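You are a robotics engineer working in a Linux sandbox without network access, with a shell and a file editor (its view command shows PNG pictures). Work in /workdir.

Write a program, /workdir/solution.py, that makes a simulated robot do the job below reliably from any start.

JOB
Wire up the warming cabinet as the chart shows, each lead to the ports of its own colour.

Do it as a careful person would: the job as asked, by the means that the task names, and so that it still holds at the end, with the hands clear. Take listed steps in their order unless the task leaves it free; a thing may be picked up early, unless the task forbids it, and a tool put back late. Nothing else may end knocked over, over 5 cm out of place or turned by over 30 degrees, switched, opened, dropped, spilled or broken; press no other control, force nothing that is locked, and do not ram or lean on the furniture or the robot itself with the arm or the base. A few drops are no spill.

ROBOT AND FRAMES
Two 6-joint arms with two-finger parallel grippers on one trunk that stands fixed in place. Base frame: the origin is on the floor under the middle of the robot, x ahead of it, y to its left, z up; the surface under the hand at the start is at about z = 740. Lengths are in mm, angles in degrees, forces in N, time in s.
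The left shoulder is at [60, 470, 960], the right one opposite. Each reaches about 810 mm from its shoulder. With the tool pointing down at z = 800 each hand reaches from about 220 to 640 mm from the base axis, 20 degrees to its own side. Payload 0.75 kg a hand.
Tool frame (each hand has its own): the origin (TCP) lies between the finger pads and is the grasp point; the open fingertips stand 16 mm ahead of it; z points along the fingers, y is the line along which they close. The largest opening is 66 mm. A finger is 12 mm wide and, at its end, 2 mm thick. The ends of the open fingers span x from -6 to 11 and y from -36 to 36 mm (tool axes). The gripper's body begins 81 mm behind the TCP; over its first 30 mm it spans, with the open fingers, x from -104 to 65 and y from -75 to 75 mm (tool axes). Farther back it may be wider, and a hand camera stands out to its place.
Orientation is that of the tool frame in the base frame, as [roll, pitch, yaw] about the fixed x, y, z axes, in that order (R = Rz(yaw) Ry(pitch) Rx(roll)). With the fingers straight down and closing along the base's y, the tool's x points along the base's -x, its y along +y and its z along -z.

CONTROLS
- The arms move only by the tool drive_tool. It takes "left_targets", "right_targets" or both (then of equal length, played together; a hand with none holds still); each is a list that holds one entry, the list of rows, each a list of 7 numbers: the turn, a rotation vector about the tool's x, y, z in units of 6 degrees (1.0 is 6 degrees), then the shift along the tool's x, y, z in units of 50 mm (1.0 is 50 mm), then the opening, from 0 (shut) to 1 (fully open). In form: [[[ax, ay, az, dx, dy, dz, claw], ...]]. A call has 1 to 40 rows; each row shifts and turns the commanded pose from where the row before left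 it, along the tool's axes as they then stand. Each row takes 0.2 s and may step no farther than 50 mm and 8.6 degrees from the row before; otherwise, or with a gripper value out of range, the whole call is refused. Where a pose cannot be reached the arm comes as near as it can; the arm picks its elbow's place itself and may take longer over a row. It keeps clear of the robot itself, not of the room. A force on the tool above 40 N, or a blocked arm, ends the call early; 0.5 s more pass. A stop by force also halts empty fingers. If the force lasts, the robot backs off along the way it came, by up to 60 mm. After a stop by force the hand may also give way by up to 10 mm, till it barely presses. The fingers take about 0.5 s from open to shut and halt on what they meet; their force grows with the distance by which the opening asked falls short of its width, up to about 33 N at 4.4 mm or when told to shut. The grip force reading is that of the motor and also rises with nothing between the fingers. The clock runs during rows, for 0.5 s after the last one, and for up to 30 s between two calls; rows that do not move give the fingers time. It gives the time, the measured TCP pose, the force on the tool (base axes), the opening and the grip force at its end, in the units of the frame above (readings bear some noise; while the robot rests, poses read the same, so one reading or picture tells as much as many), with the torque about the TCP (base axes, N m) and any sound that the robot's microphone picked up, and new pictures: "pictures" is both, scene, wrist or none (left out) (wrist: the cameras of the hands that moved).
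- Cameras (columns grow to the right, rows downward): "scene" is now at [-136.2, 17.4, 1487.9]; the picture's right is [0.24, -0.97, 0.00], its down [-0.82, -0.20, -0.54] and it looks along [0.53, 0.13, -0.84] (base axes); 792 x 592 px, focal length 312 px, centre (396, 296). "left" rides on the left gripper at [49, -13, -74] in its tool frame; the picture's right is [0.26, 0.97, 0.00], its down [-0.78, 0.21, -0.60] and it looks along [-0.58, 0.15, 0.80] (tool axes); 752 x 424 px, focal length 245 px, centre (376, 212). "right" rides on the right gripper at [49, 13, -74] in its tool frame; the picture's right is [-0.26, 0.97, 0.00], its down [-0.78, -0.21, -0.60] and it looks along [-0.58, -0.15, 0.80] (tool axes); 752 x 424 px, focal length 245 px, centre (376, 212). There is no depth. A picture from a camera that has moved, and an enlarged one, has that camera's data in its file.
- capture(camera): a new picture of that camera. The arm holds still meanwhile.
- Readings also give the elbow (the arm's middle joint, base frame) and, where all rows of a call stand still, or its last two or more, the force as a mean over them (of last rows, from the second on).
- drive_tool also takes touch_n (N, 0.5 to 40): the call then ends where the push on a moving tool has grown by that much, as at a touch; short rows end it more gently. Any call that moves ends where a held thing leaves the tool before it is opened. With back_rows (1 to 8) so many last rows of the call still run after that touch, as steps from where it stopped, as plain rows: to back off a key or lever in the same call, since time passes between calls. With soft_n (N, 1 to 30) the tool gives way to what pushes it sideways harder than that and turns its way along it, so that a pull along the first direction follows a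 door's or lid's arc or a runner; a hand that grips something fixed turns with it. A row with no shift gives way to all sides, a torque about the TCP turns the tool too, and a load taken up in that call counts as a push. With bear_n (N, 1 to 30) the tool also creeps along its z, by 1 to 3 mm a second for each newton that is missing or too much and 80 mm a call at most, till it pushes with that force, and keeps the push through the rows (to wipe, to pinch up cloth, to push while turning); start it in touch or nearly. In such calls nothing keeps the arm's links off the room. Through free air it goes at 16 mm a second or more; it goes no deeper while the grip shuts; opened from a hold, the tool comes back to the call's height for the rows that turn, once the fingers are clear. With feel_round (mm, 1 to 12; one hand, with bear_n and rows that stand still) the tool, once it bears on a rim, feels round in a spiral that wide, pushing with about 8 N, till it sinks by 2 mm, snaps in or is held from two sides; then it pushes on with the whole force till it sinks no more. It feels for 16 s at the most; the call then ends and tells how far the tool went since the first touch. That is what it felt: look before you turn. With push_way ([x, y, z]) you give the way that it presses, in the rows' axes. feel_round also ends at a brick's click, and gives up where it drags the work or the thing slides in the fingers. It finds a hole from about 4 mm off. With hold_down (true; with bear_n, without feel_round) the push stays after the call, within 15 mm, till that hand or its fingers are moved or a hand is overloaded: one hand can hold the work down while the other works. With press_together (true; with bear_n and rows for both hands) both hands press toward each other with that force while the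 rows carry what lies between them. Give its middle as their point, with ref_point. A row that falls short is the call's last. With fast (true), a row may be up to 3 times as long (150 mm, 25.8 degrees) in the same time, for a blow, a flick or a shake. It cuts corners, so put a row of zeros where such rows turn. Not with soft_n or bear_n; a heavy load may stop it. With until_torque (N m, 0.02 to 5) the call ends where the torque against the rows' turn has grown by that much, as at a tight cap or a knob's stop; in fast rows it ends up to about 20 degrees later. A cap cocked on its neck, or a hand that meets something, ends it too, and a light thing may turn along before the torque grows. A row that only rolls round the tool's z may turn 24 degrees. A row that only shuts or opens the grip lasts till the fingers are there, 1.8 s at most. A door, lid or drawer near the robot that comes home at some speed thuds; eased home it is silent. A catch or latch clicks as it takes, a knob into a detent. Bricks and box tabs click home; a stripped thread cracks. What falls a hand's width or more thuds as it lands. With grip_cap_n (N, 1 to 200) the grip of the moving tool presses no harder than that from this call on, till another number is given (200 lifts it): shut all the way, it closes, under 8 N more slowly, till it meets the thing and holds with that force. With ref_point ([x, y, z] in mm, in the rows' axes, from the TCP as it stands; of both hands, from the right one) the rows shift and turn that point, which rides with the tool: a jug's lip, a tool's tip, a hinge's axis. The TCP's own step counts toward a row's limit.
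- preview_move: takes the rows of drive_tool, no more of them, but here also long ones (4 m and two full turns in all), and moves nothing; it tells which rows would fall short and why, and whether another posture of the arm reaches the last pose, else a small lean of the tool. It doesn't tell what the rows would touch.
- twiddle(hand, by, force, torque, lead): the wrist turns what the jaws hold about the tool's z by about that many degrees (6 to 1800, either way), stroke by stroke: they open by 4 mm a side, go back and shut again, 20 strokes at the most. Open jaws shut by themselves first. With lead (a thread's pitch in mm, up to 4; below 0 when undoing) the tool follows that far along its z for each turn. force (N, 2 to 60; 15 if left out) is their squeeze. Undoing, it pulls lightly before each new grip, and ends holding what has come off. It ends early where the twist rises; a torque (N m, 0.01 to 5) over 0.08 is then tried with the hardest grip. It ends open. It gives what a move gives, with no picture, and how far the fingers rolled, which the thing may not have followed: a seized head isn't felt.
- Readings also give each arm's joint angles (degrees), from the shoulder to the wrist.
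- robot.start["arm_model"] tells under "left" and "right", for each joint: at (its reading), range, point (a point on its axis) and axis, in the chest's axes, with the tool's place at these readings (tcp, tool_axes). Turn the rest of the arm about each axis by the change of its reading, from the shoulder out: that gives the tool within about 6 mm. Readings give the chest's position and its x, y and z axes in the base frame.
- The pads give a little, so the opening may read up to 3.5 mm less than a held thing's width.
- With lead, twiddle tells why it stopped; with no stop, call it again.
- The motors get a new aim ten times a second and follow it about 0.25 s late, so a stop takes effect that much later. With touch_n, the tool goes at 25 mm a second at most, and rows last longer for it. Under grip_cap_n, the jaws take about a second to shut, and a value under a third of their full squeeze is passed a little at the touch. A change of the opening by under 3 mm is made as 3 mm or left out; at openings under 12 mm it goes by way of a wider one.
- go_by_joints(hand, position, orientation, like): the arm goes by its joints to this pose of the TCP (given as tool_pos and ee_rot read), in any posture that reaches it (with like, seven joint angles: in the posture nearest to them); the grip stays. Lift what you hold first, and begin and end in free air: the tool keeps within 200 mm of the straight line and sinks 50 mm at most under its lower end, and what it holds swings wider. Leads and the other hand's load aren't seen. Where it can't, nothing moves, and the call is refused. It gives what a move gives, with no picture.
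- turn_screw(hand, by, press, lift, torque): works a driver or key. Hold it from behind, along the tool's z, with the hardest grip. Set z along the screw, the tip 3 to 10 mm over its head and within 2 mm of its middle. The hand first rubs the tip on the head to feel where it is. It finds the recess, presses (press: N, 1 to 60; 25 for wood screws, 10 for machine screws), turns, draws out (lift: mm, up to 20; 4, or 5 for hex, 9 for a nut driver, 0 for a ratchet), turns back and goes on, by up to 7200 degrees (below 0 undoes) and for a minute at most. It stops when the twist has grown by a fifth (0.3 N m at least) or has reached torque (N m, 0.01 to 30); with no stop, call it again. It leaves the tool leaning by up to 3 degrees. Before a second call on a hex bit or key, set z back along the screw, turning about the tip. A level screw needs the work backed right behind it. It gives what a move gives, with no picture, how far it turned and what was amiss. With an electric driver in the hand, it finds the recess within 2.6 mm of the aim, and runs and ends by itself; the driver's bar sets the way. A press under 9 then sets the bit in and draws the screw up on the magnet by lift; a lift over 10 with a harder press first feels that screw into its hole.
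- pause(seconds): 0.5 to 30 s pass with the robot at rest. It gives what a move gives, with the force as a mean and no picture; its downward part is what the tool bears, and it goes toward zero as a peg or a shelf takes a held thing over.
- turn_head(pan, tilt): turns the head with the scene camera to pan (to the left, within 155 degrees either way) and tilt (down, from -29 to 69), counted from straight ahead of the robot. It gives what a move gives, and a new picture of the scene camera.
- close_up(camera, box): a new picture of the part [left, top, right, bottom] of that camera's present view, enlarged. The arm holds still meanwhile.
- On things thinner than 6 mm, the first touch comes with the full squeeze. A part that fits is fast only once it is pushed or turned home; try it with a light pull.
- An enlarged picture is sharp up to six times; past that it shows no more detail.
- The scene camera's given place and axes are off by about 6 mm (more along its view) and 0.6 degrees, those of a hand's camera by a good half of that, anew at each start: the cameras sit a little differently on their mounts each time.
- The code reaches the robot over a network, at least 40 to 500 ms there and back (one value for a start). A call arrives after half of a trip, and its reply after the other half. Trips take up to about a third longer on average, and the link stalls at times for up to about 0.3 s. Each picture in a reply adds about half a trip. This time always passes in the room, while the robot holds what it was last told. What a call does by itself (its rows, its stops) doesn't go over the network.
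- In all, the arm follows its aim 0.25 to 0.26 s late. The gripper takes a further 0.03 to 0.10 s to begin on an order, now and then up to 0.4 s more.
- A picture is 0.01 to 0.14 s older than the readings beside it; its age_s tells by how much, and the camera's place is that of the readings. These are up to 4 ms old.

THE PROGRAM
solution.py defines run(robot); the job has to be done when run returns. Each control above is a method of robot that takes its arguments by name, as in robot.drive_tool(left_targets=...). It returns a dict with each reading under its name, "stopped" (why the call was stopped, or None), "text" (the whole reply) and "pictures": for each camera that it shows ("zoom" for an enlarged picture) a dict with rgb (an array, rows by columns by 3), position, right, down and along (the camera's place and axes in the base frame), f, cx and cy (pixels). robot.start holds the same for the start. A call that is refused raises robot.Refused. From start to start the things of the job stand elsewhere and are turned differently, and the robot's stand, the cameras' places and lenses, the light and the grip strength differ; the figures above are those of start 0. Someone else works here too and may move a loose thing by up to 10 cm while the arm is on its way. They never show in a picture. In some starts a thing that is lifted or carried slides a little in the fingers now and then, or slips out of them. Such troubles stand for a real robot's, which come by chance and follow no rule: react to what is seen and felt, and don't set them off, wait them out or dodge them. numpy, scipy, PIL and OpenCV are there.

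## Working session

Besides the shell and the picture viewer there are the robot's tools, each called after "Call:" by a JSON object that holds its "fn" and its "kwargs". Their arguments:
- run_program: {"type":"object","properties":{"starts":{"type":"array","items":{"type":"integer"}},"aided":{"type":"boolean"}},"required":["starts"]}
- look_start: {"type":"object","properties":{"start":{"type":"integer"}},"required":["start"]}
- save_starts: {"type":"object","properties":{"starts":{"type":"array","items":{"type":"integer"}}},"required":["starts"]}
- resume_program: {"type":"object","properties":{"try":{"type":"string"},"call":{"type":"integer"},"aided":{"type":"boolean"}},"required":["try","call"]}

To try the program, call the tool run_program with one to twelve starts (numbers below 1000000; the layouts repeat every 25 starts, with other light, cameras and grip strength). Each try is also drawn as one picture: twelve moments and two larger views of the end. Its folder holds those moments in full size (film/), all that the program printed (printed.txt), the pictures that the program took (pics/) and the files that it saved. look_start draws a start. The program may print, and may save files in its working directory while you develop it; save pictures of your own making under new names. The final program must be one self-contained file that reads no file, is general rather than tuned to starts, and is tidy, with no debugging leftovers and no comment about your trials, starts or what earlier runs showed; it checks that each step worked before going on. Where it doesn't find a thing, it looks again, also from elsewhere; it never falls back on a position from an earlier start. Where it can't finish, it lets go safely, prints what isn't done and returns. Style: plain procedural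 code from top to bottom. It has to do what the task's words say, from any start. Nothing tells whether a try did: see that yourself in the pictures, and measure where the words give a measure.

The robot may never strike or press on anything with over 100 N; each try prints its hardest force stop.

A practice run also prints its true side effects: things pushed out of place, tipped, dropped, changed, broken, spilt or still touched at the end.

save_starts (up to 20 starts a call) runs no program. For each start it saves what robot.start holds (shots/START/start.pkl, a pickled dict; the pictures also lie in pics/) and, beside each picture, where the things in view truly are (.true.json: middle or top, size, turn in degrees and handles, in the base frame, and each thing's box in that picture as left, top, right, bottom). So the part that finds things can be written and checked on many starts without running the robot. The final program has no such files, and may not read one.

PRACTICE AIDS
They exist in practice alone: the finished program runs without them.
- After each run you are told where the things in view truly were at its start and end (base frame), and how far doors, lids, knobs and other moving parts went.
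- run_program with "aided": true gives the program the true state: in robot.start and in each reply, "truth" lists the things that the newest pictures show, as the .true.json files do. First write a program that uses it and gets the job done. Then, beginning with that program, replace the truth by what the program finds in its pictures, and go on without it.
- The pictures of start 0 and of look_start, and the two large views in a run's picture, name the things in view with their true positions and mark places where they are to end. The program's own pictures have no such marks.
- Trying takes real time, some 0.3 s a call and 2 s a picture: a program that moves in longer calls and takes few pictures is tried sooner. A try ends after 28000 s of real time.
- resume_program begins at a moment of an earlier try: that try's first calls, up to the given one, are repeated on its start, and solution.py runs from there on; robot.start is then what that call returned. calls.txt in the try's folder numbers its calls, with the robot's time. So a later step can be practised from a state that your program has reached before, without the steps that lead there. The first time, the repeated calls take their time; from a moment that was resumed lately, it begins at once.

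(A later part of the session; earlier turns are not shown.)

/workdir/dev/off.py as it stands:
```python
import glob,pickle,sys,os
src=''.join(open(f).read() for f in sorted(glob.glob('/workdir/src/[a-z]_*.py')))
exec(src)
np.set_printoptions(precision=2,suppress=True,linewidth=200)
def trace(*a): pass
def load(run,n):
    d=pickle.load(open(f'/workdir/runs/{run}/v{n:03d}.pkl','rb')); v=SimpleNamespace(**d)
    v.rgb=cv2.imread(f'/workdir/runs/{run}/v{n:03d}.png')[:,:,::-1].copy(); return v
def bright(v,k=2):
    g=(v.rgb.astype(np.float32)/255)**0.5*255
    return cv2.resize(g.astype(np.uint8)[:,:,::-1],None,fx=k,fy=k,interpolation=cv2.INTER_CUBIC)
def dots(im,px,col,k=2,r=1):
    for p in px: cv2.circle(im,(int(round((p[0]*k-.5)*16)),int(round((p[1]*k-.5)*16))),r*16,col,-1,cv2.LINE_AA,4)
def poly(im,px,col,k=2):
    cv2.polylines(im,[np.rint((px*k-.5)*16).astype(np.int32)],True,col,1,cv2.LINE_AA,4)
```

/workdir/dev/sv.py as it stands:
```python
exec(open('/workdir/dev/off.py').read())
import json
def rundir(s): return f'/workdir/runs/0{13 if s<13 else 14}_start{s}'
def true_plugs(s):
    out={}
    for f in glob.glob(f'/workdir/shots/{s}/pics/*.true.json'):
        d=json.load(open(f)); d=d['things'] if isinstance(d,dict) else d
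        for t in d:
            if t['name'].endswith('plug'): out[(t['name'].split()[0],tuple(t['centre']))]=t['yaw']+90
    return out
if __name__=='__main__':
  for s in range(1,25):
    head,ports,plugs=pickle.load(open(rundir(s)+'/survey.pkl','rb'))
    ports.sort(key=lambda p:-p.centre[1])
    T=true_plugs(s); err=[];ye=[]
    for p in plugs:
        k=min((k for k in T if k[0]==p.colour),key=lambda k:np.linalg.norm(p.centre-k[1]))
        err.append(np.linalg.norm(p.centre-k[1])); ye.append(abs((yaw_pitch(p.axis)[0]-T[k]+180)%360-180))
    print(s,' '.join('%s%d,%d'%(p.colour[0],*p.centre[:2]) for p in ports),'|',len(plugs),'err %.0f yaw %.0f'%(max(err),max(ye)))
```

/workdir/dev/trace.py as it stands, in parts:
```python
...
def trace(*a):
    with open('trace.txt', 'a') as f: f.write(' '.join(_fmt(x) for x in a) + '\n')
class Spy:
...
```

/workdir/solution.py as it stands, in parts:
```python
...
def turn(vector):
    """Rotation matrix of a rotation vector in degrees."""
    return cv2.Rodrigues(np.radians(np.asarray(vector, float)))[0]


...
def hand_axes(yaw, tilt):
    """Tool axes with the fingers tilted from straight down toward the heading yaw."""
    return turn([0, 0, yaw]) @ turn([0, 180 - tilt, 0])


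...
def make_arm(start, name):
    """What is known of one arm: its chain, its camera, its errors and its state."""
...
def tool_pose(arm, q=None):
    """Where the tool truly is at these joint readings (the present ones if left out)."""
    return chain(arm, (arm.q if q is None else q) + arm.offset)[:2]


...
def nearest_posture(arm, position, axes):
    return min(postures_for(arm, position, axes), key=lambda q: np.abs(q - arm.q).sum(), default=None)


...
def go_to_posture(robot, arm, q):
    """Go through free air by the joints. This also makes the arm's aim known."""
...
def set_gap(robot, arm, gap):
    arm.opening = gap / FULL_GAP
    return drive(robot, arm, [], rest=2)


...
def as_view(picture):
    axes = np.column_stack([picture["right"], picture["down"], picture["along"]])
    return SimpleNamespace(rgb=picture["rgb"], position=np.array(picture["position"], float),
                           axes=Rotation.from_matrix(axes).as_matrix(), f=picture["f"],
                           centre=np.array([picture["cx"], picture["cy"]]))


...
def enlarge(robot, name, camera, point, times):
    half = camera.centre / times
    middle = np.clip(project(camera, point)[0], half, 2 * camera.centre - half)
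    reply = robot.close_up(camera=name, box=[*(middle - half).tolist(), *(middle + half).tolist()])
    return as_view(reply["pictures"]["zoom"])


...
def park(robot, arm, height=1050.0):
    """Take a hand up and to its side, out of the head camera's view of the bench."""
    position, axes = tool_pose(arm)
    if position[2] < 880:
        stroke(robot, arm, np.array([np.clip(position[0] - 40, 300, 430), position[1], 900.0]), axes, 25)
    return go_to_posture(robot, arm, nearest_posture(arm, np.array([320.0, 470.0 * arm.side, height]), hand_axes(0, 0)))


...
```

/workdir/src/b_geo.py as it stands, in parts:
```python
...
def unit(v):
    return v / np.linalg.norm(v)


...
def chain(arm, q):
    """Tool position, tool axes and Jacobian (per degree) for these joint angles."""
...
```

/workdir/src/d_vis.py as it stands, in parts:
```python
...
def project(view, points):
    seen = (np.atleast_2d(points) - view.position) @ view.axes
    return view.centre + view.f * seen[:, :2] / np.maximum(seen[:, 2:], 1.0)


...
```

View /tmp/m.png

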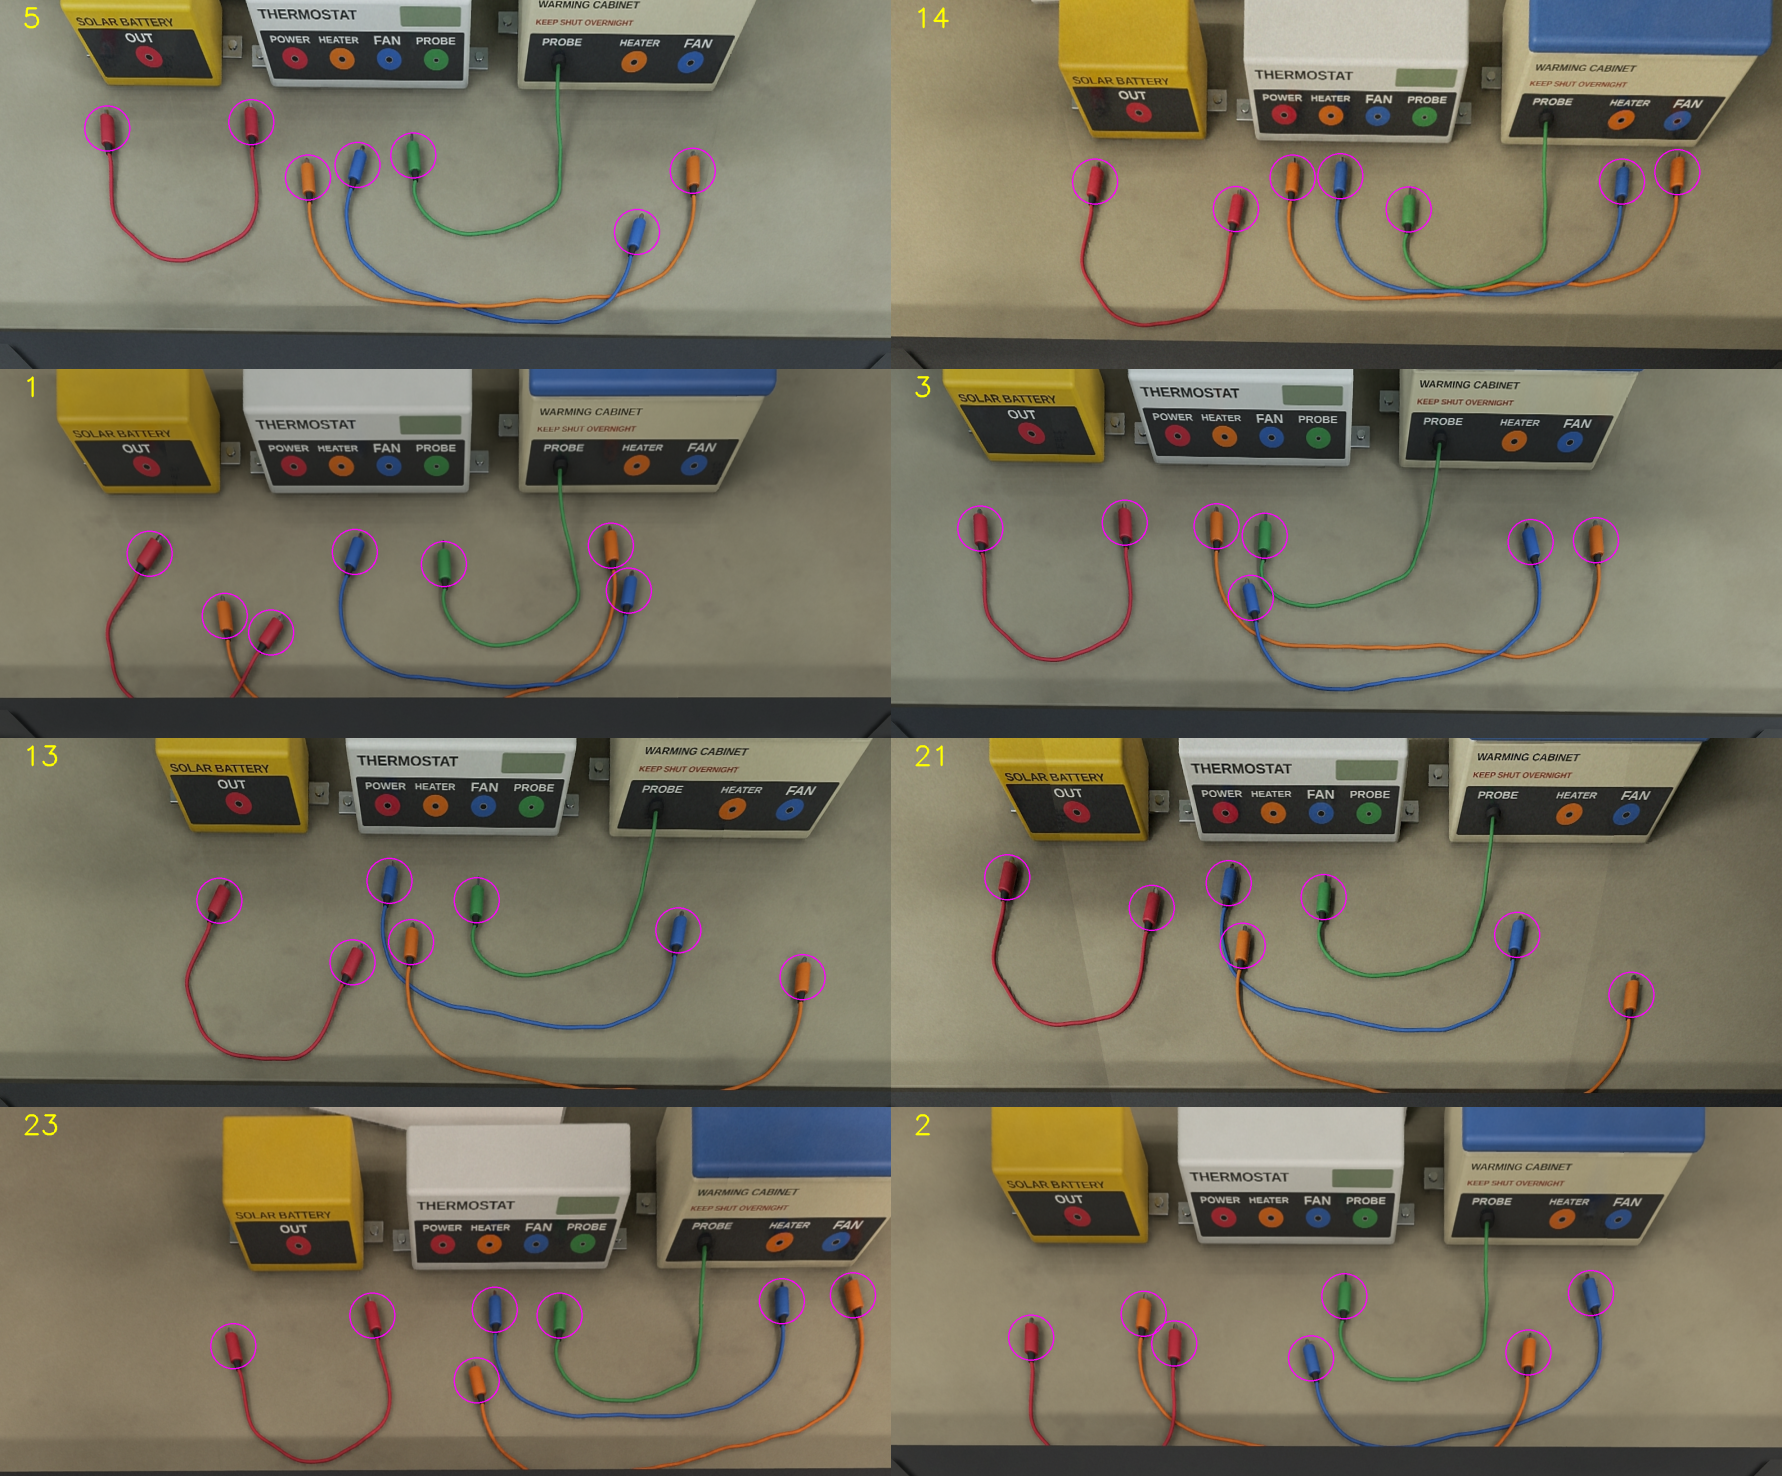

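```bash
cd /workdir && cat > dev/t9.py <<'E'
def run(robot):
    robot = Spy(robot)
    L, R = [make_arm(robot.start, name) for name in ("left", "right")]
    park(robot, L); park(robot, R)
    for y in (200, 50, 400):
      for tilt in (20, 30, 40):
        ax = hand_axes(0, tilt)
        go_to_posture(robot, L, nearest_posture(L, np.array([400., y, 880]), ax))
        p, A = tool_pose(L)
        rows = [[0, 0, 0, *(A.T @ (np.array([380, y, 757]) - p) / 50), 1]] + [[0, 0, 0, *(A.T @ np.array([-5., 0, 0]) / 50), 1]] * 30
        r = robot.r.preview_move(left_targets=[np.array(rows, float).tolist()])
        trace('prev', y, tilt, r['text'][:420], list(r.keys()) if y == 200 and tilt == 20 else '')
    park(robot, L)
    set_gap(robot, L, 14)
    out = []
    ax = turn([0, 0, -90]) @ np.array([[0, 0, 1.], [0, -1, 0], [1, 0, 0]])
    go_to_posture(robot, R, nearest_posture(R, np.array([330., -400, 1100]), hand_axes(0, 0)))
    head = as_view(robot.turn_head(pan=0, tilt=40)["pictures"]["scene"])
    for spin in (0, 90, -90):
        q = nearest_posture(L, np.array([330., -60, 1130]), ax @ turn([0, 0, spin]))
        if q is None: continue
        go_to_posture(robot, L, q)
        p, A = tool_pose(L)
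        v = enlarge(robot, 'scene', head, p - 90 * A[:, 2], 3.2)
        v.tool, v.tool_axes = p, A
        out.append(v)
    pickle.dump(out, open('grip.pkl', 'wb'))
E
cat src/[a-g]_*.py dev/trace.py dev/t9.py > solution.py
```

```text
(no output)
```

Call:
{"fn": "run_program", "kwargs": {"starts": [0], "aided": true}}

```text
start 0: the program ran to its end; ended at 38 s after 30 calls; force stops 0; side effects: none; picture: runs/015_start0/film.png
truly, at the start (base frame, mm): red lead middle [343.0, 389.0, 743.0]; red plug middle [434.0, 474.0, 747.0], turned -87.0 degrees; red plug middle [442.0, 314.0, 747.0], turned -87.0 degrees; orange lead middle [257.0, 52.0, 742.0]; orange plug middle [414.0, 233.0, 747.0], turned -105.0 degrees; orange plug middle [306.0, -183.0, 747.0], turned -105.0 degrees; blue lead middle [288.0, -25.0, 743.0]; blue plug middle [374.0, 134.0, 747.0], turned -88.0 degrees; blue plug middle [388.0, -186.0, 747.0], turned -88.0 degrees; green lead middle [390.0, -30.0, 749.0]; green plug middle [432.0, 64.0, 747.0], turned -87.0 degrees
truly, at the end (base frame, mm): red lead middle [343.0, 389.0, 743.0]; red plug middle [434.0, 474.0, 747.0], turned -87.0 degrees; red plug middle [442.0, 314.0, 747.0], turned -87.0 degrees; orange lead middle [257.0, 52.0, 742.0]; orange plug middle [414.0, 233.0, 747.0], turned -105.0 degrees; orange plug middle [306.0, -183.0, 747.0], turned -105.0 degrees; blue lead middle [288.0, -25.0, 743.0]; blue plug middle [374.0, 134.0, 747.0], turned -88.0 degrees; blue plug middle [388.0, -186.0, 747.0], turned -88.0 degrees; green lead middle [390.0, -30.0, 749.0]; green plug middle [432.0, 64.0, 747.0], turned -87.0 degrees
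```

```bash
cd /workdir && cat runs/015_start0/trace.txt | cut -c1-460; cat > /tmp/g.py <<'E'
exec(open('/workdir/dev/off.py').read())
ims=[]
for v in pickle.load(open('runs/015_start0/grip.pkl','rb')):
    d=v.tool_axes.T@unit(v.position-v.tool+90*v.tool_axes[:,2]); print(d)
    k=0 if abs(d[1])>abs(d[0]) else 1
    U,V=np.meshgrid(np.arange(-230,40,.33),np.arange(-130,130,.33))
    P=v.tool+U[...,None]*v.tool_axes[:,2]+V[...,None]*v.tool_axes[:,k]
    p=project(v,P.reshape(-1,3)).reshape(*U.shape,2).astype(np.float32)-.5
    im=cv2.remap(bright(v,1),p[...,0],p[...,1],cv2.INTER_CUBIC)
    for u in range(-220,41,20): cv2.line(im,(int((u+230)/.33),0),(int((u+230)/.33),im.shape[0]),(0,255,255),1); cv2.putText(im,str(u),(int((u+230)/.33),15),0,.45,(0,0,255))
    for w in range(-120,121,20): cv2.line(im,(0,int((w+130)/.33)),(im.shape[1],int((w+130)/.33)),(0,255,255),1); cv2.putText(im,'xy'[k]+str(w),(0,int((w+130)/.33)),0,.45,(0,0,255))
    ims.append(im)
cv2.imwrite('/tmp/m.png',np.hstack(ims[:2]))
E
python /tmp/g.py
```

```text
prev 200 20 left hand would fall short: row 26, 27, 28, 29, 30, 31 (row 26: the arm would meet the robot's body; short by 8.0 mm and 0.0 degrees; no clear posture reaches the last pose from here; it does with the tool turned by [0.0, 30.0, 0.0] degrees about the base axes) ['stopped', 'text', 'left hand would fall short', 'truth', 'pictures']
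prev 200 30 left hand would fall short: row 24, 25, 26, 27, 28, 29, 30, 31 (row 24: the arm would meet the robot's body; short by 6.0 mm and 0.0 degrees; no clear posture reaches the last pose from here; it does with the tool turned by [0.0, 30.0, -1.0] degrees about the base axes) 
prev 200 40 left hand would fall short: row 23, 24, 25, 26, 27, 28, 29, 30, 31 (row 23: the arm would meet the robot's body; short by 8.0 mm and 0.0 degrees; no clear posture reaches the last pose from here) 
prev 50 20 left hand would fall short: row 25, 26, 27, 28, 29, 30, 31 (row 25: the arm would meet the robot's body; short by 5.0 mm and 0.0 degrees; no clear posture reaches the last pose from here; it does with the tool turned by [0.0, 30.0, 0.0] degrees about the base axes) 
prev 50 30 left hand would fall short: row 24, 25, 26, 27, 28, 29, 30, 31 (row 24: the arm would meet the robot's body; short by 8.0 mm and 0.0 degrees; no clear posture reaches the last pose from here; it does with the tool turned by [0.0, 30.0, -1.0] degrees about the base axes) 
prev 50 40 left hand would fall short: row 23, 24, 25, 26, 27, 28, 29, 30, 31 (row 23: the arm would meet the robot's body; short by 8.0 mm and 0.0 degrees; no clear posture reaches the last pose from here) 
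prev 400 20 left hand would fall short: row 26, 27, 28, 29, 30, 31 (row 26: the arm would meet the robot's body; short by 8.0 mm and 0.0 degrees; no clear posture reaches the last pose from here; it does with the tool turned by [0.0, 30.0, 0.0] degrees about the base axes) 
prev 400 30 left hand would fall short: row 17, 18, 19, 20, 21, 22, 23, 24, 25, 26, 27, 28, 29, 30, 31 (row 17: joint 6 at its end (1 is at the shoulder); short by 6.0 mm and 1.0 degrees; no clear posture reaches the last pose from here) 
prev 400 40 left hand would fall short: row 1, 2, 3, 4, 5, 6, 7, 8, 9, 10, 11, 12, 13, 14, 15, 16, 17, 18, 19, 20, 21, 22, 23, 24, 25, 26, 27, 28, 29, 30, 31 (row 1: joint 6 at its end (1 is at the shoulder); short by 9.0 mm and 0.0 degrees; no clear posture reaches the last pose from here) 
[0.65 0.76 0.04]
[ 0.77 -0.64  0.05]
[-0.76  0.65  0.04]
```

View /tmp/m.png

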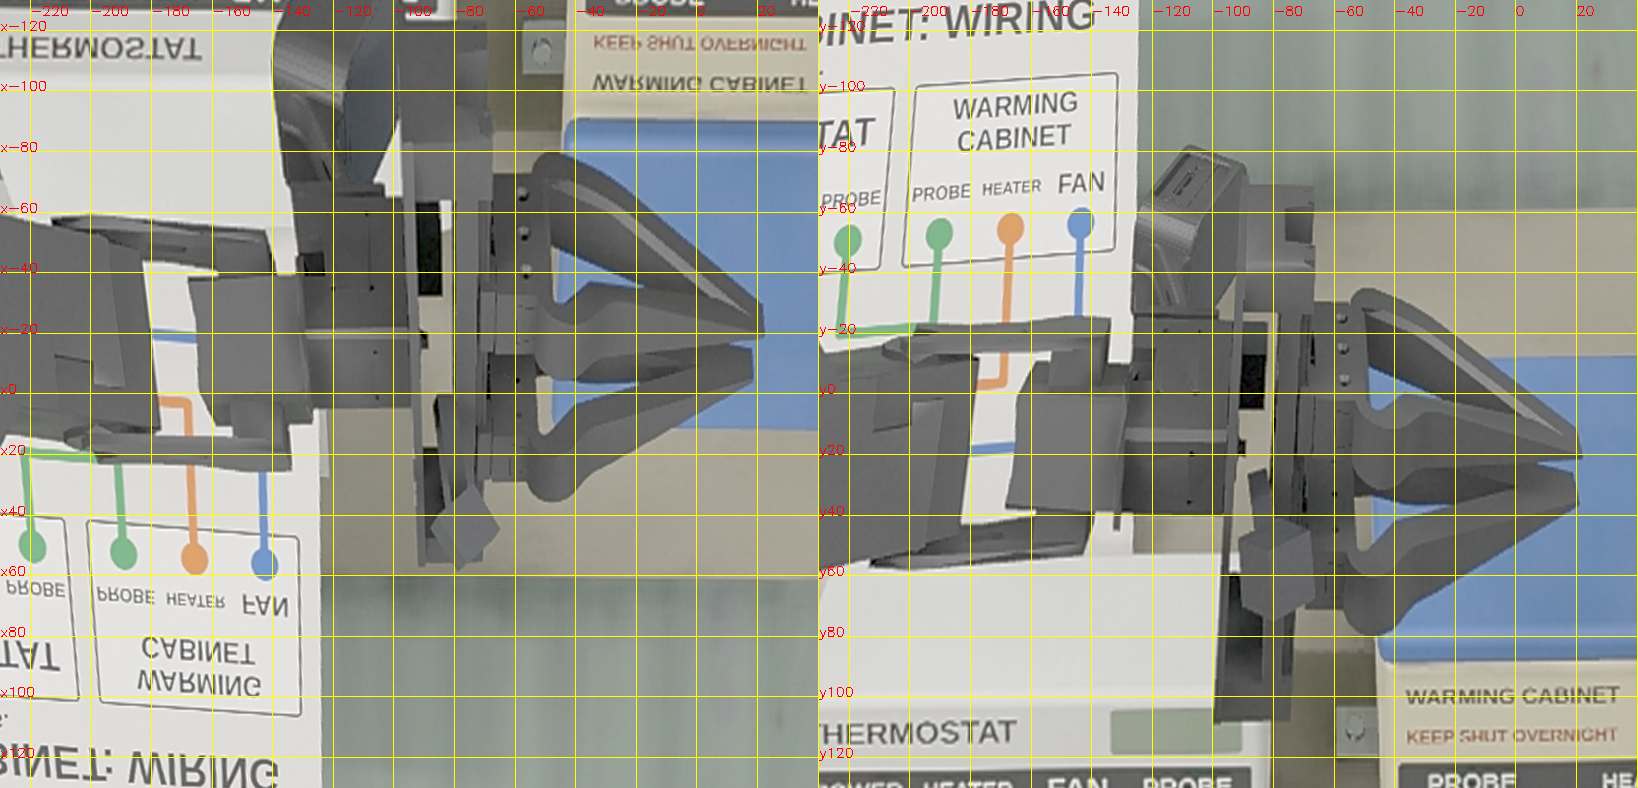

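```bash
cd /workdir && cat > dev/t9.py <<'E'
def run(robot):
    robot = Spy(robot)
    L, R = [make_arm(robot.start, name) for name in ("left", "right")]
    trace(L.limits.T, R.limits.T)
    park(robot, L); park(robot, R)
    ax = hand_axes(0, 30)
    way = ax.T @ [1., 0, 0]
    def go(d, n=1, **kw):
        rows = [[0, 0, 0, *(way * d / n / 50), 0.2]] * n + [[0, 0, 0, 0, 0, 0, 0.2]]
        r = robot.r.drive_tool(left_targets=[np.array(rows, float).tolist()], **kw)
        return np.array(r['left_tool_pos']), r['stopped']
    for name, d, n, kw in (('plain', 3, 1, {}), ('plain8', 3, 8, {}), ('tiny', 0.3, 1, {}), ('still', 0, 1, {}), ('touch', 3, 3, dict(touch_n=30)), ('soft', 3, 3, dict(soft_n=30)),
                           ('bear', 0, 1, dict(bear_n=3, push_way=way.tolist()))):
        go_to_posture(robot, L, nearest_posture(L, np.array([380., 100, 920]), ax))
        go(20, 4)
        P = [go(d, n, **kw) for k in range(14 if name != 'bear' else 8)]
        s = P[-1][1]; P = np.array([p[0] for p in P])
        trace(name, 'dx', np.diff(P[:, 0]), s); trace('   y', P[:, 1] - P[:, 1].mean()); trace('   z', P[:, 2] - P[:, 2].mean())
E
cat src/[a-g]_*.py dev/trace.py dev/t9.py > solution.py
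```

```text
(no output)
```

Call:
{"fn": "run_program", "kwargs": {"starts": [0], "aided": true}}

```text
start 0: the program ran to its end; ended at 166 s after 108 calls; force stops 0; side effects: none; picture: runs/016_start0/film.png
truly, at the start (base frame, mm): red lead middle [343.0, 389.0, 743.0]; red plug middle [434.0, 474.0, 747.0], turned -87.0 degrees; red plug middle [442.0, 314.0, 747.0], turned -87.0 degrees; orange lead middle [257.0, 52.0, 742.0]; orange plug middle [414.0, 233.0, 747.0], turned -105.0 degrees; orange plug middle [306.0, -183.0, 747.0], turned -105.0 degrees; blue lead middle [288.0, -25.0, 743.0]; blue plug middle [374.0, 134.0, 747.0], turned -88.0 degrees; blue plug middle [388.0, -186.0, 747.0], turned -88.0 degrees; green lead middle [390.0, -30.0, 749.0]; green plug middle [432.0, 64.0, 747.0], turned -87.0 degrees
truly, at the end (base frame, mm): red lead middle [343.0, 389.0, 743.0]; red plug middle [434.0, 474.0, 747.0], turned -87.0 degrees; red plug middle [442.0, 314.0, 747.0], turned -87.0 degrees; orange lead middle [257.0, 52.0, 742.0]; orange plug middle [414.0, 233.0, 747.0], turned -105.0 degrees; orange plug middle [306.0, -183.0, 747.0], turned -105.0 degrees; blue lead middle [288.0, -25.0, 743.0]; blue plug middle [374.0, 134.0, 747.0], turned -88.0 degrees; blue plug middle [388.0, -186.0, 747.0], turned -88.0 degrees; green lead middle [390.0, -30.0, 749.0]; green plug middle [432.0, 64.0, 747.0], turned -87.0 degrees; wiring chart middle [730.0, 330.0, 873.0], turned -85.0 degrees
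```

```bash
cd /workdir && cat runs/016_start0/trace.txt | cut -c1-260
```

```text
[[-175. -104.    2. -175. -105. -175.]  [ 175.   70.  178.  175.  126.  175.]] [[-175. -104.    2. -175. -105. -175.]  [ 175.   70.  178.  175.  126.  175.]]
plain dx [3.1 2.8 3.  3.  3.1 2.7 3.5 2.7 2.1 4.  2.4 3.3 2.5] None
   y [ 0.6  0.4 -1.   0.1 -0.5  0.6  1.2  0.7 -0.7  0.1 -0.2 -0.8  0.2 -0.7]
   z [-0.53  0.47  0.27  0.37  0.17  0.07 -0.03 -0.13 -0.13 -0.23  0.07  0.27 -0.43 -0.23]
plain8 dx [3.1 2.6 3.1 2.3 2.5 4.8 1.5 2.6 3.1 3.2 3.  1.8 3.6] None
   y [ 0.24 -0.76 -0.16  0.14 -0.36  1.14 -0.16 -0.26 -0.36  0.94  0.04 -0.06  0.24 -0.56]
   z [ 1.59  0.99  1.79  1.49  0.19  0.09 -0.21  0.09 -0.61 -0.51 -0.11 -1.41 -1.71 -1.61]
tiny dx [0.5 0.9 0.3 0.  0.5 0.  0.5 0.7 0.  0.  0.1 0.6 0.5] None
   y [-0.11 -0.01  0.29  0.09  0.09 -0.21 -0.21  0.29 -0.01 -0.01 -0.01 -0.01 -0.31  0.09]
   z [-1.38 -1.08 -1.08 -0.58 -0.58 -0.08 -0.08 -0.08  0.62  0.62  0.62  0.62  1.22  1.22]
still dx [0. 0. 0. 0. 0. 0. 0. 0. 0. 0. 0. 0. 0.] None
   y [ 0.09 -0.01 -0.01 -0.01 -0.01 -0.01 -0.01 -0.01 -0.01 -0.01 -0.01 -0.01 -0.01 -0.01]
   z [0. 0. 0. 0. 0. 0. 0. 0. 0. 0. 0. 0. 0. 0.]
touch dx [2.8 2.5 4.  2.5 3.1 2.8 3.6 3.5 1.7 4.3 3.2 3.1 3.5] None
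   y [-0.02  0.48  0.58 -0.02  0.18  0.88 -0.42 -1.22  0.18  0.08  0.48 -0.22 -0.72 -0.22]
   z [-0.61  0.29 -0.51 -0.21 -0.31 -0.61  0.29 -0.01  0.49 -0.31  0.29  0.19  0.39  0.59]
soft dx [3.4 2.6 3.7 2.9 3.3 2.8 3.3 3.  2.7 3.5 3.  3.3 2.7] None
   y [ 1.44  0.64  0.14 -0.06  0.04  0.34  0.64 -0.26 -0.16  0.24 -0.16 -0.76 -0.96 -1.06]
   z [-1.76 -1.06  0.04  0.24  0.34 -0.46 -0.16  0.04  0.64  0.44  0.24  0.24  0.44  0.84]
bear dx [3.1 3.5 3.2 3.6 3.1 3.  4. ] None
   y [ 0.12  0.03  0.23  0.03  0.12  0.53 -0.77 -0.27]
   z [-0.14 -0.34 -0.24  0.06 -0.34  0.06  0.66  0.26]
```

```bash
cd /workdir && cat > /tmp/g.py <<'E'
__name__='x'
exec(open('/workdir/dev/sv.py').read())
st=pickle.load(open('shots/0/start.pkl','rb'))
L=make_arm(st,'left')
for q,F,obs in (([47,40,85,-23,44,66],[-13.3,5.7,2.1],[-12,-4.8,-6]),([48,35,104,-66,35,108],[-23.2,4.7,6],[-14.6,-6.1,-9.1])):
    p,A,J=chain(L,np.array(q,float)); r=A@[-15,0,25.]
    Jt=J[:3]+np.radians(np.cross(J[3:].T,r)).T
    tau=np.degrees(Jt.T@F)/1000
    print(tau, Jt@(tau/3), obs, 'pure', Jt@(np.degrees(Jt.T@[-1,0,0])/1000/3), 'rot',J[3:]@(tau/3))
    print((Jt*tau).round(1))
E
python /tmp/g.py
```

```text
[2.22 1.32 4.35 1.21 2.35 0.1 ] [-14.19   4.86 -12.81] [-12, -4.8, -6] pure [-1.33 -0.28 -0.92] rot [ 1.79  1.89 -0.23]
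[[-13.5  -2.9 -19.5  -2.7  -4.   -0. ]
 [-16.4   3.1  21.   -1.3   8.2   0. ]
 [  0.  -12.5 -23.2  -1.2  -1.6  -0. ]]
[4.72 0.36 5.71 1.9  0.69 0.11] [-17.83  -0.6  -11.24] [-14.6, -6.1, -9.1] pure [-1.03 -0.21 -0.84] rot [ 1.38  1.6  -0.93]
[[-23.9  -0.8 -26.   -3.1   0.3  -0. ]
 [-35.6   0.8  28.9   1.5   2.6   0. ]
 [  0.   -3.2 -28.4  -2.8   0.6   0. ]]
```

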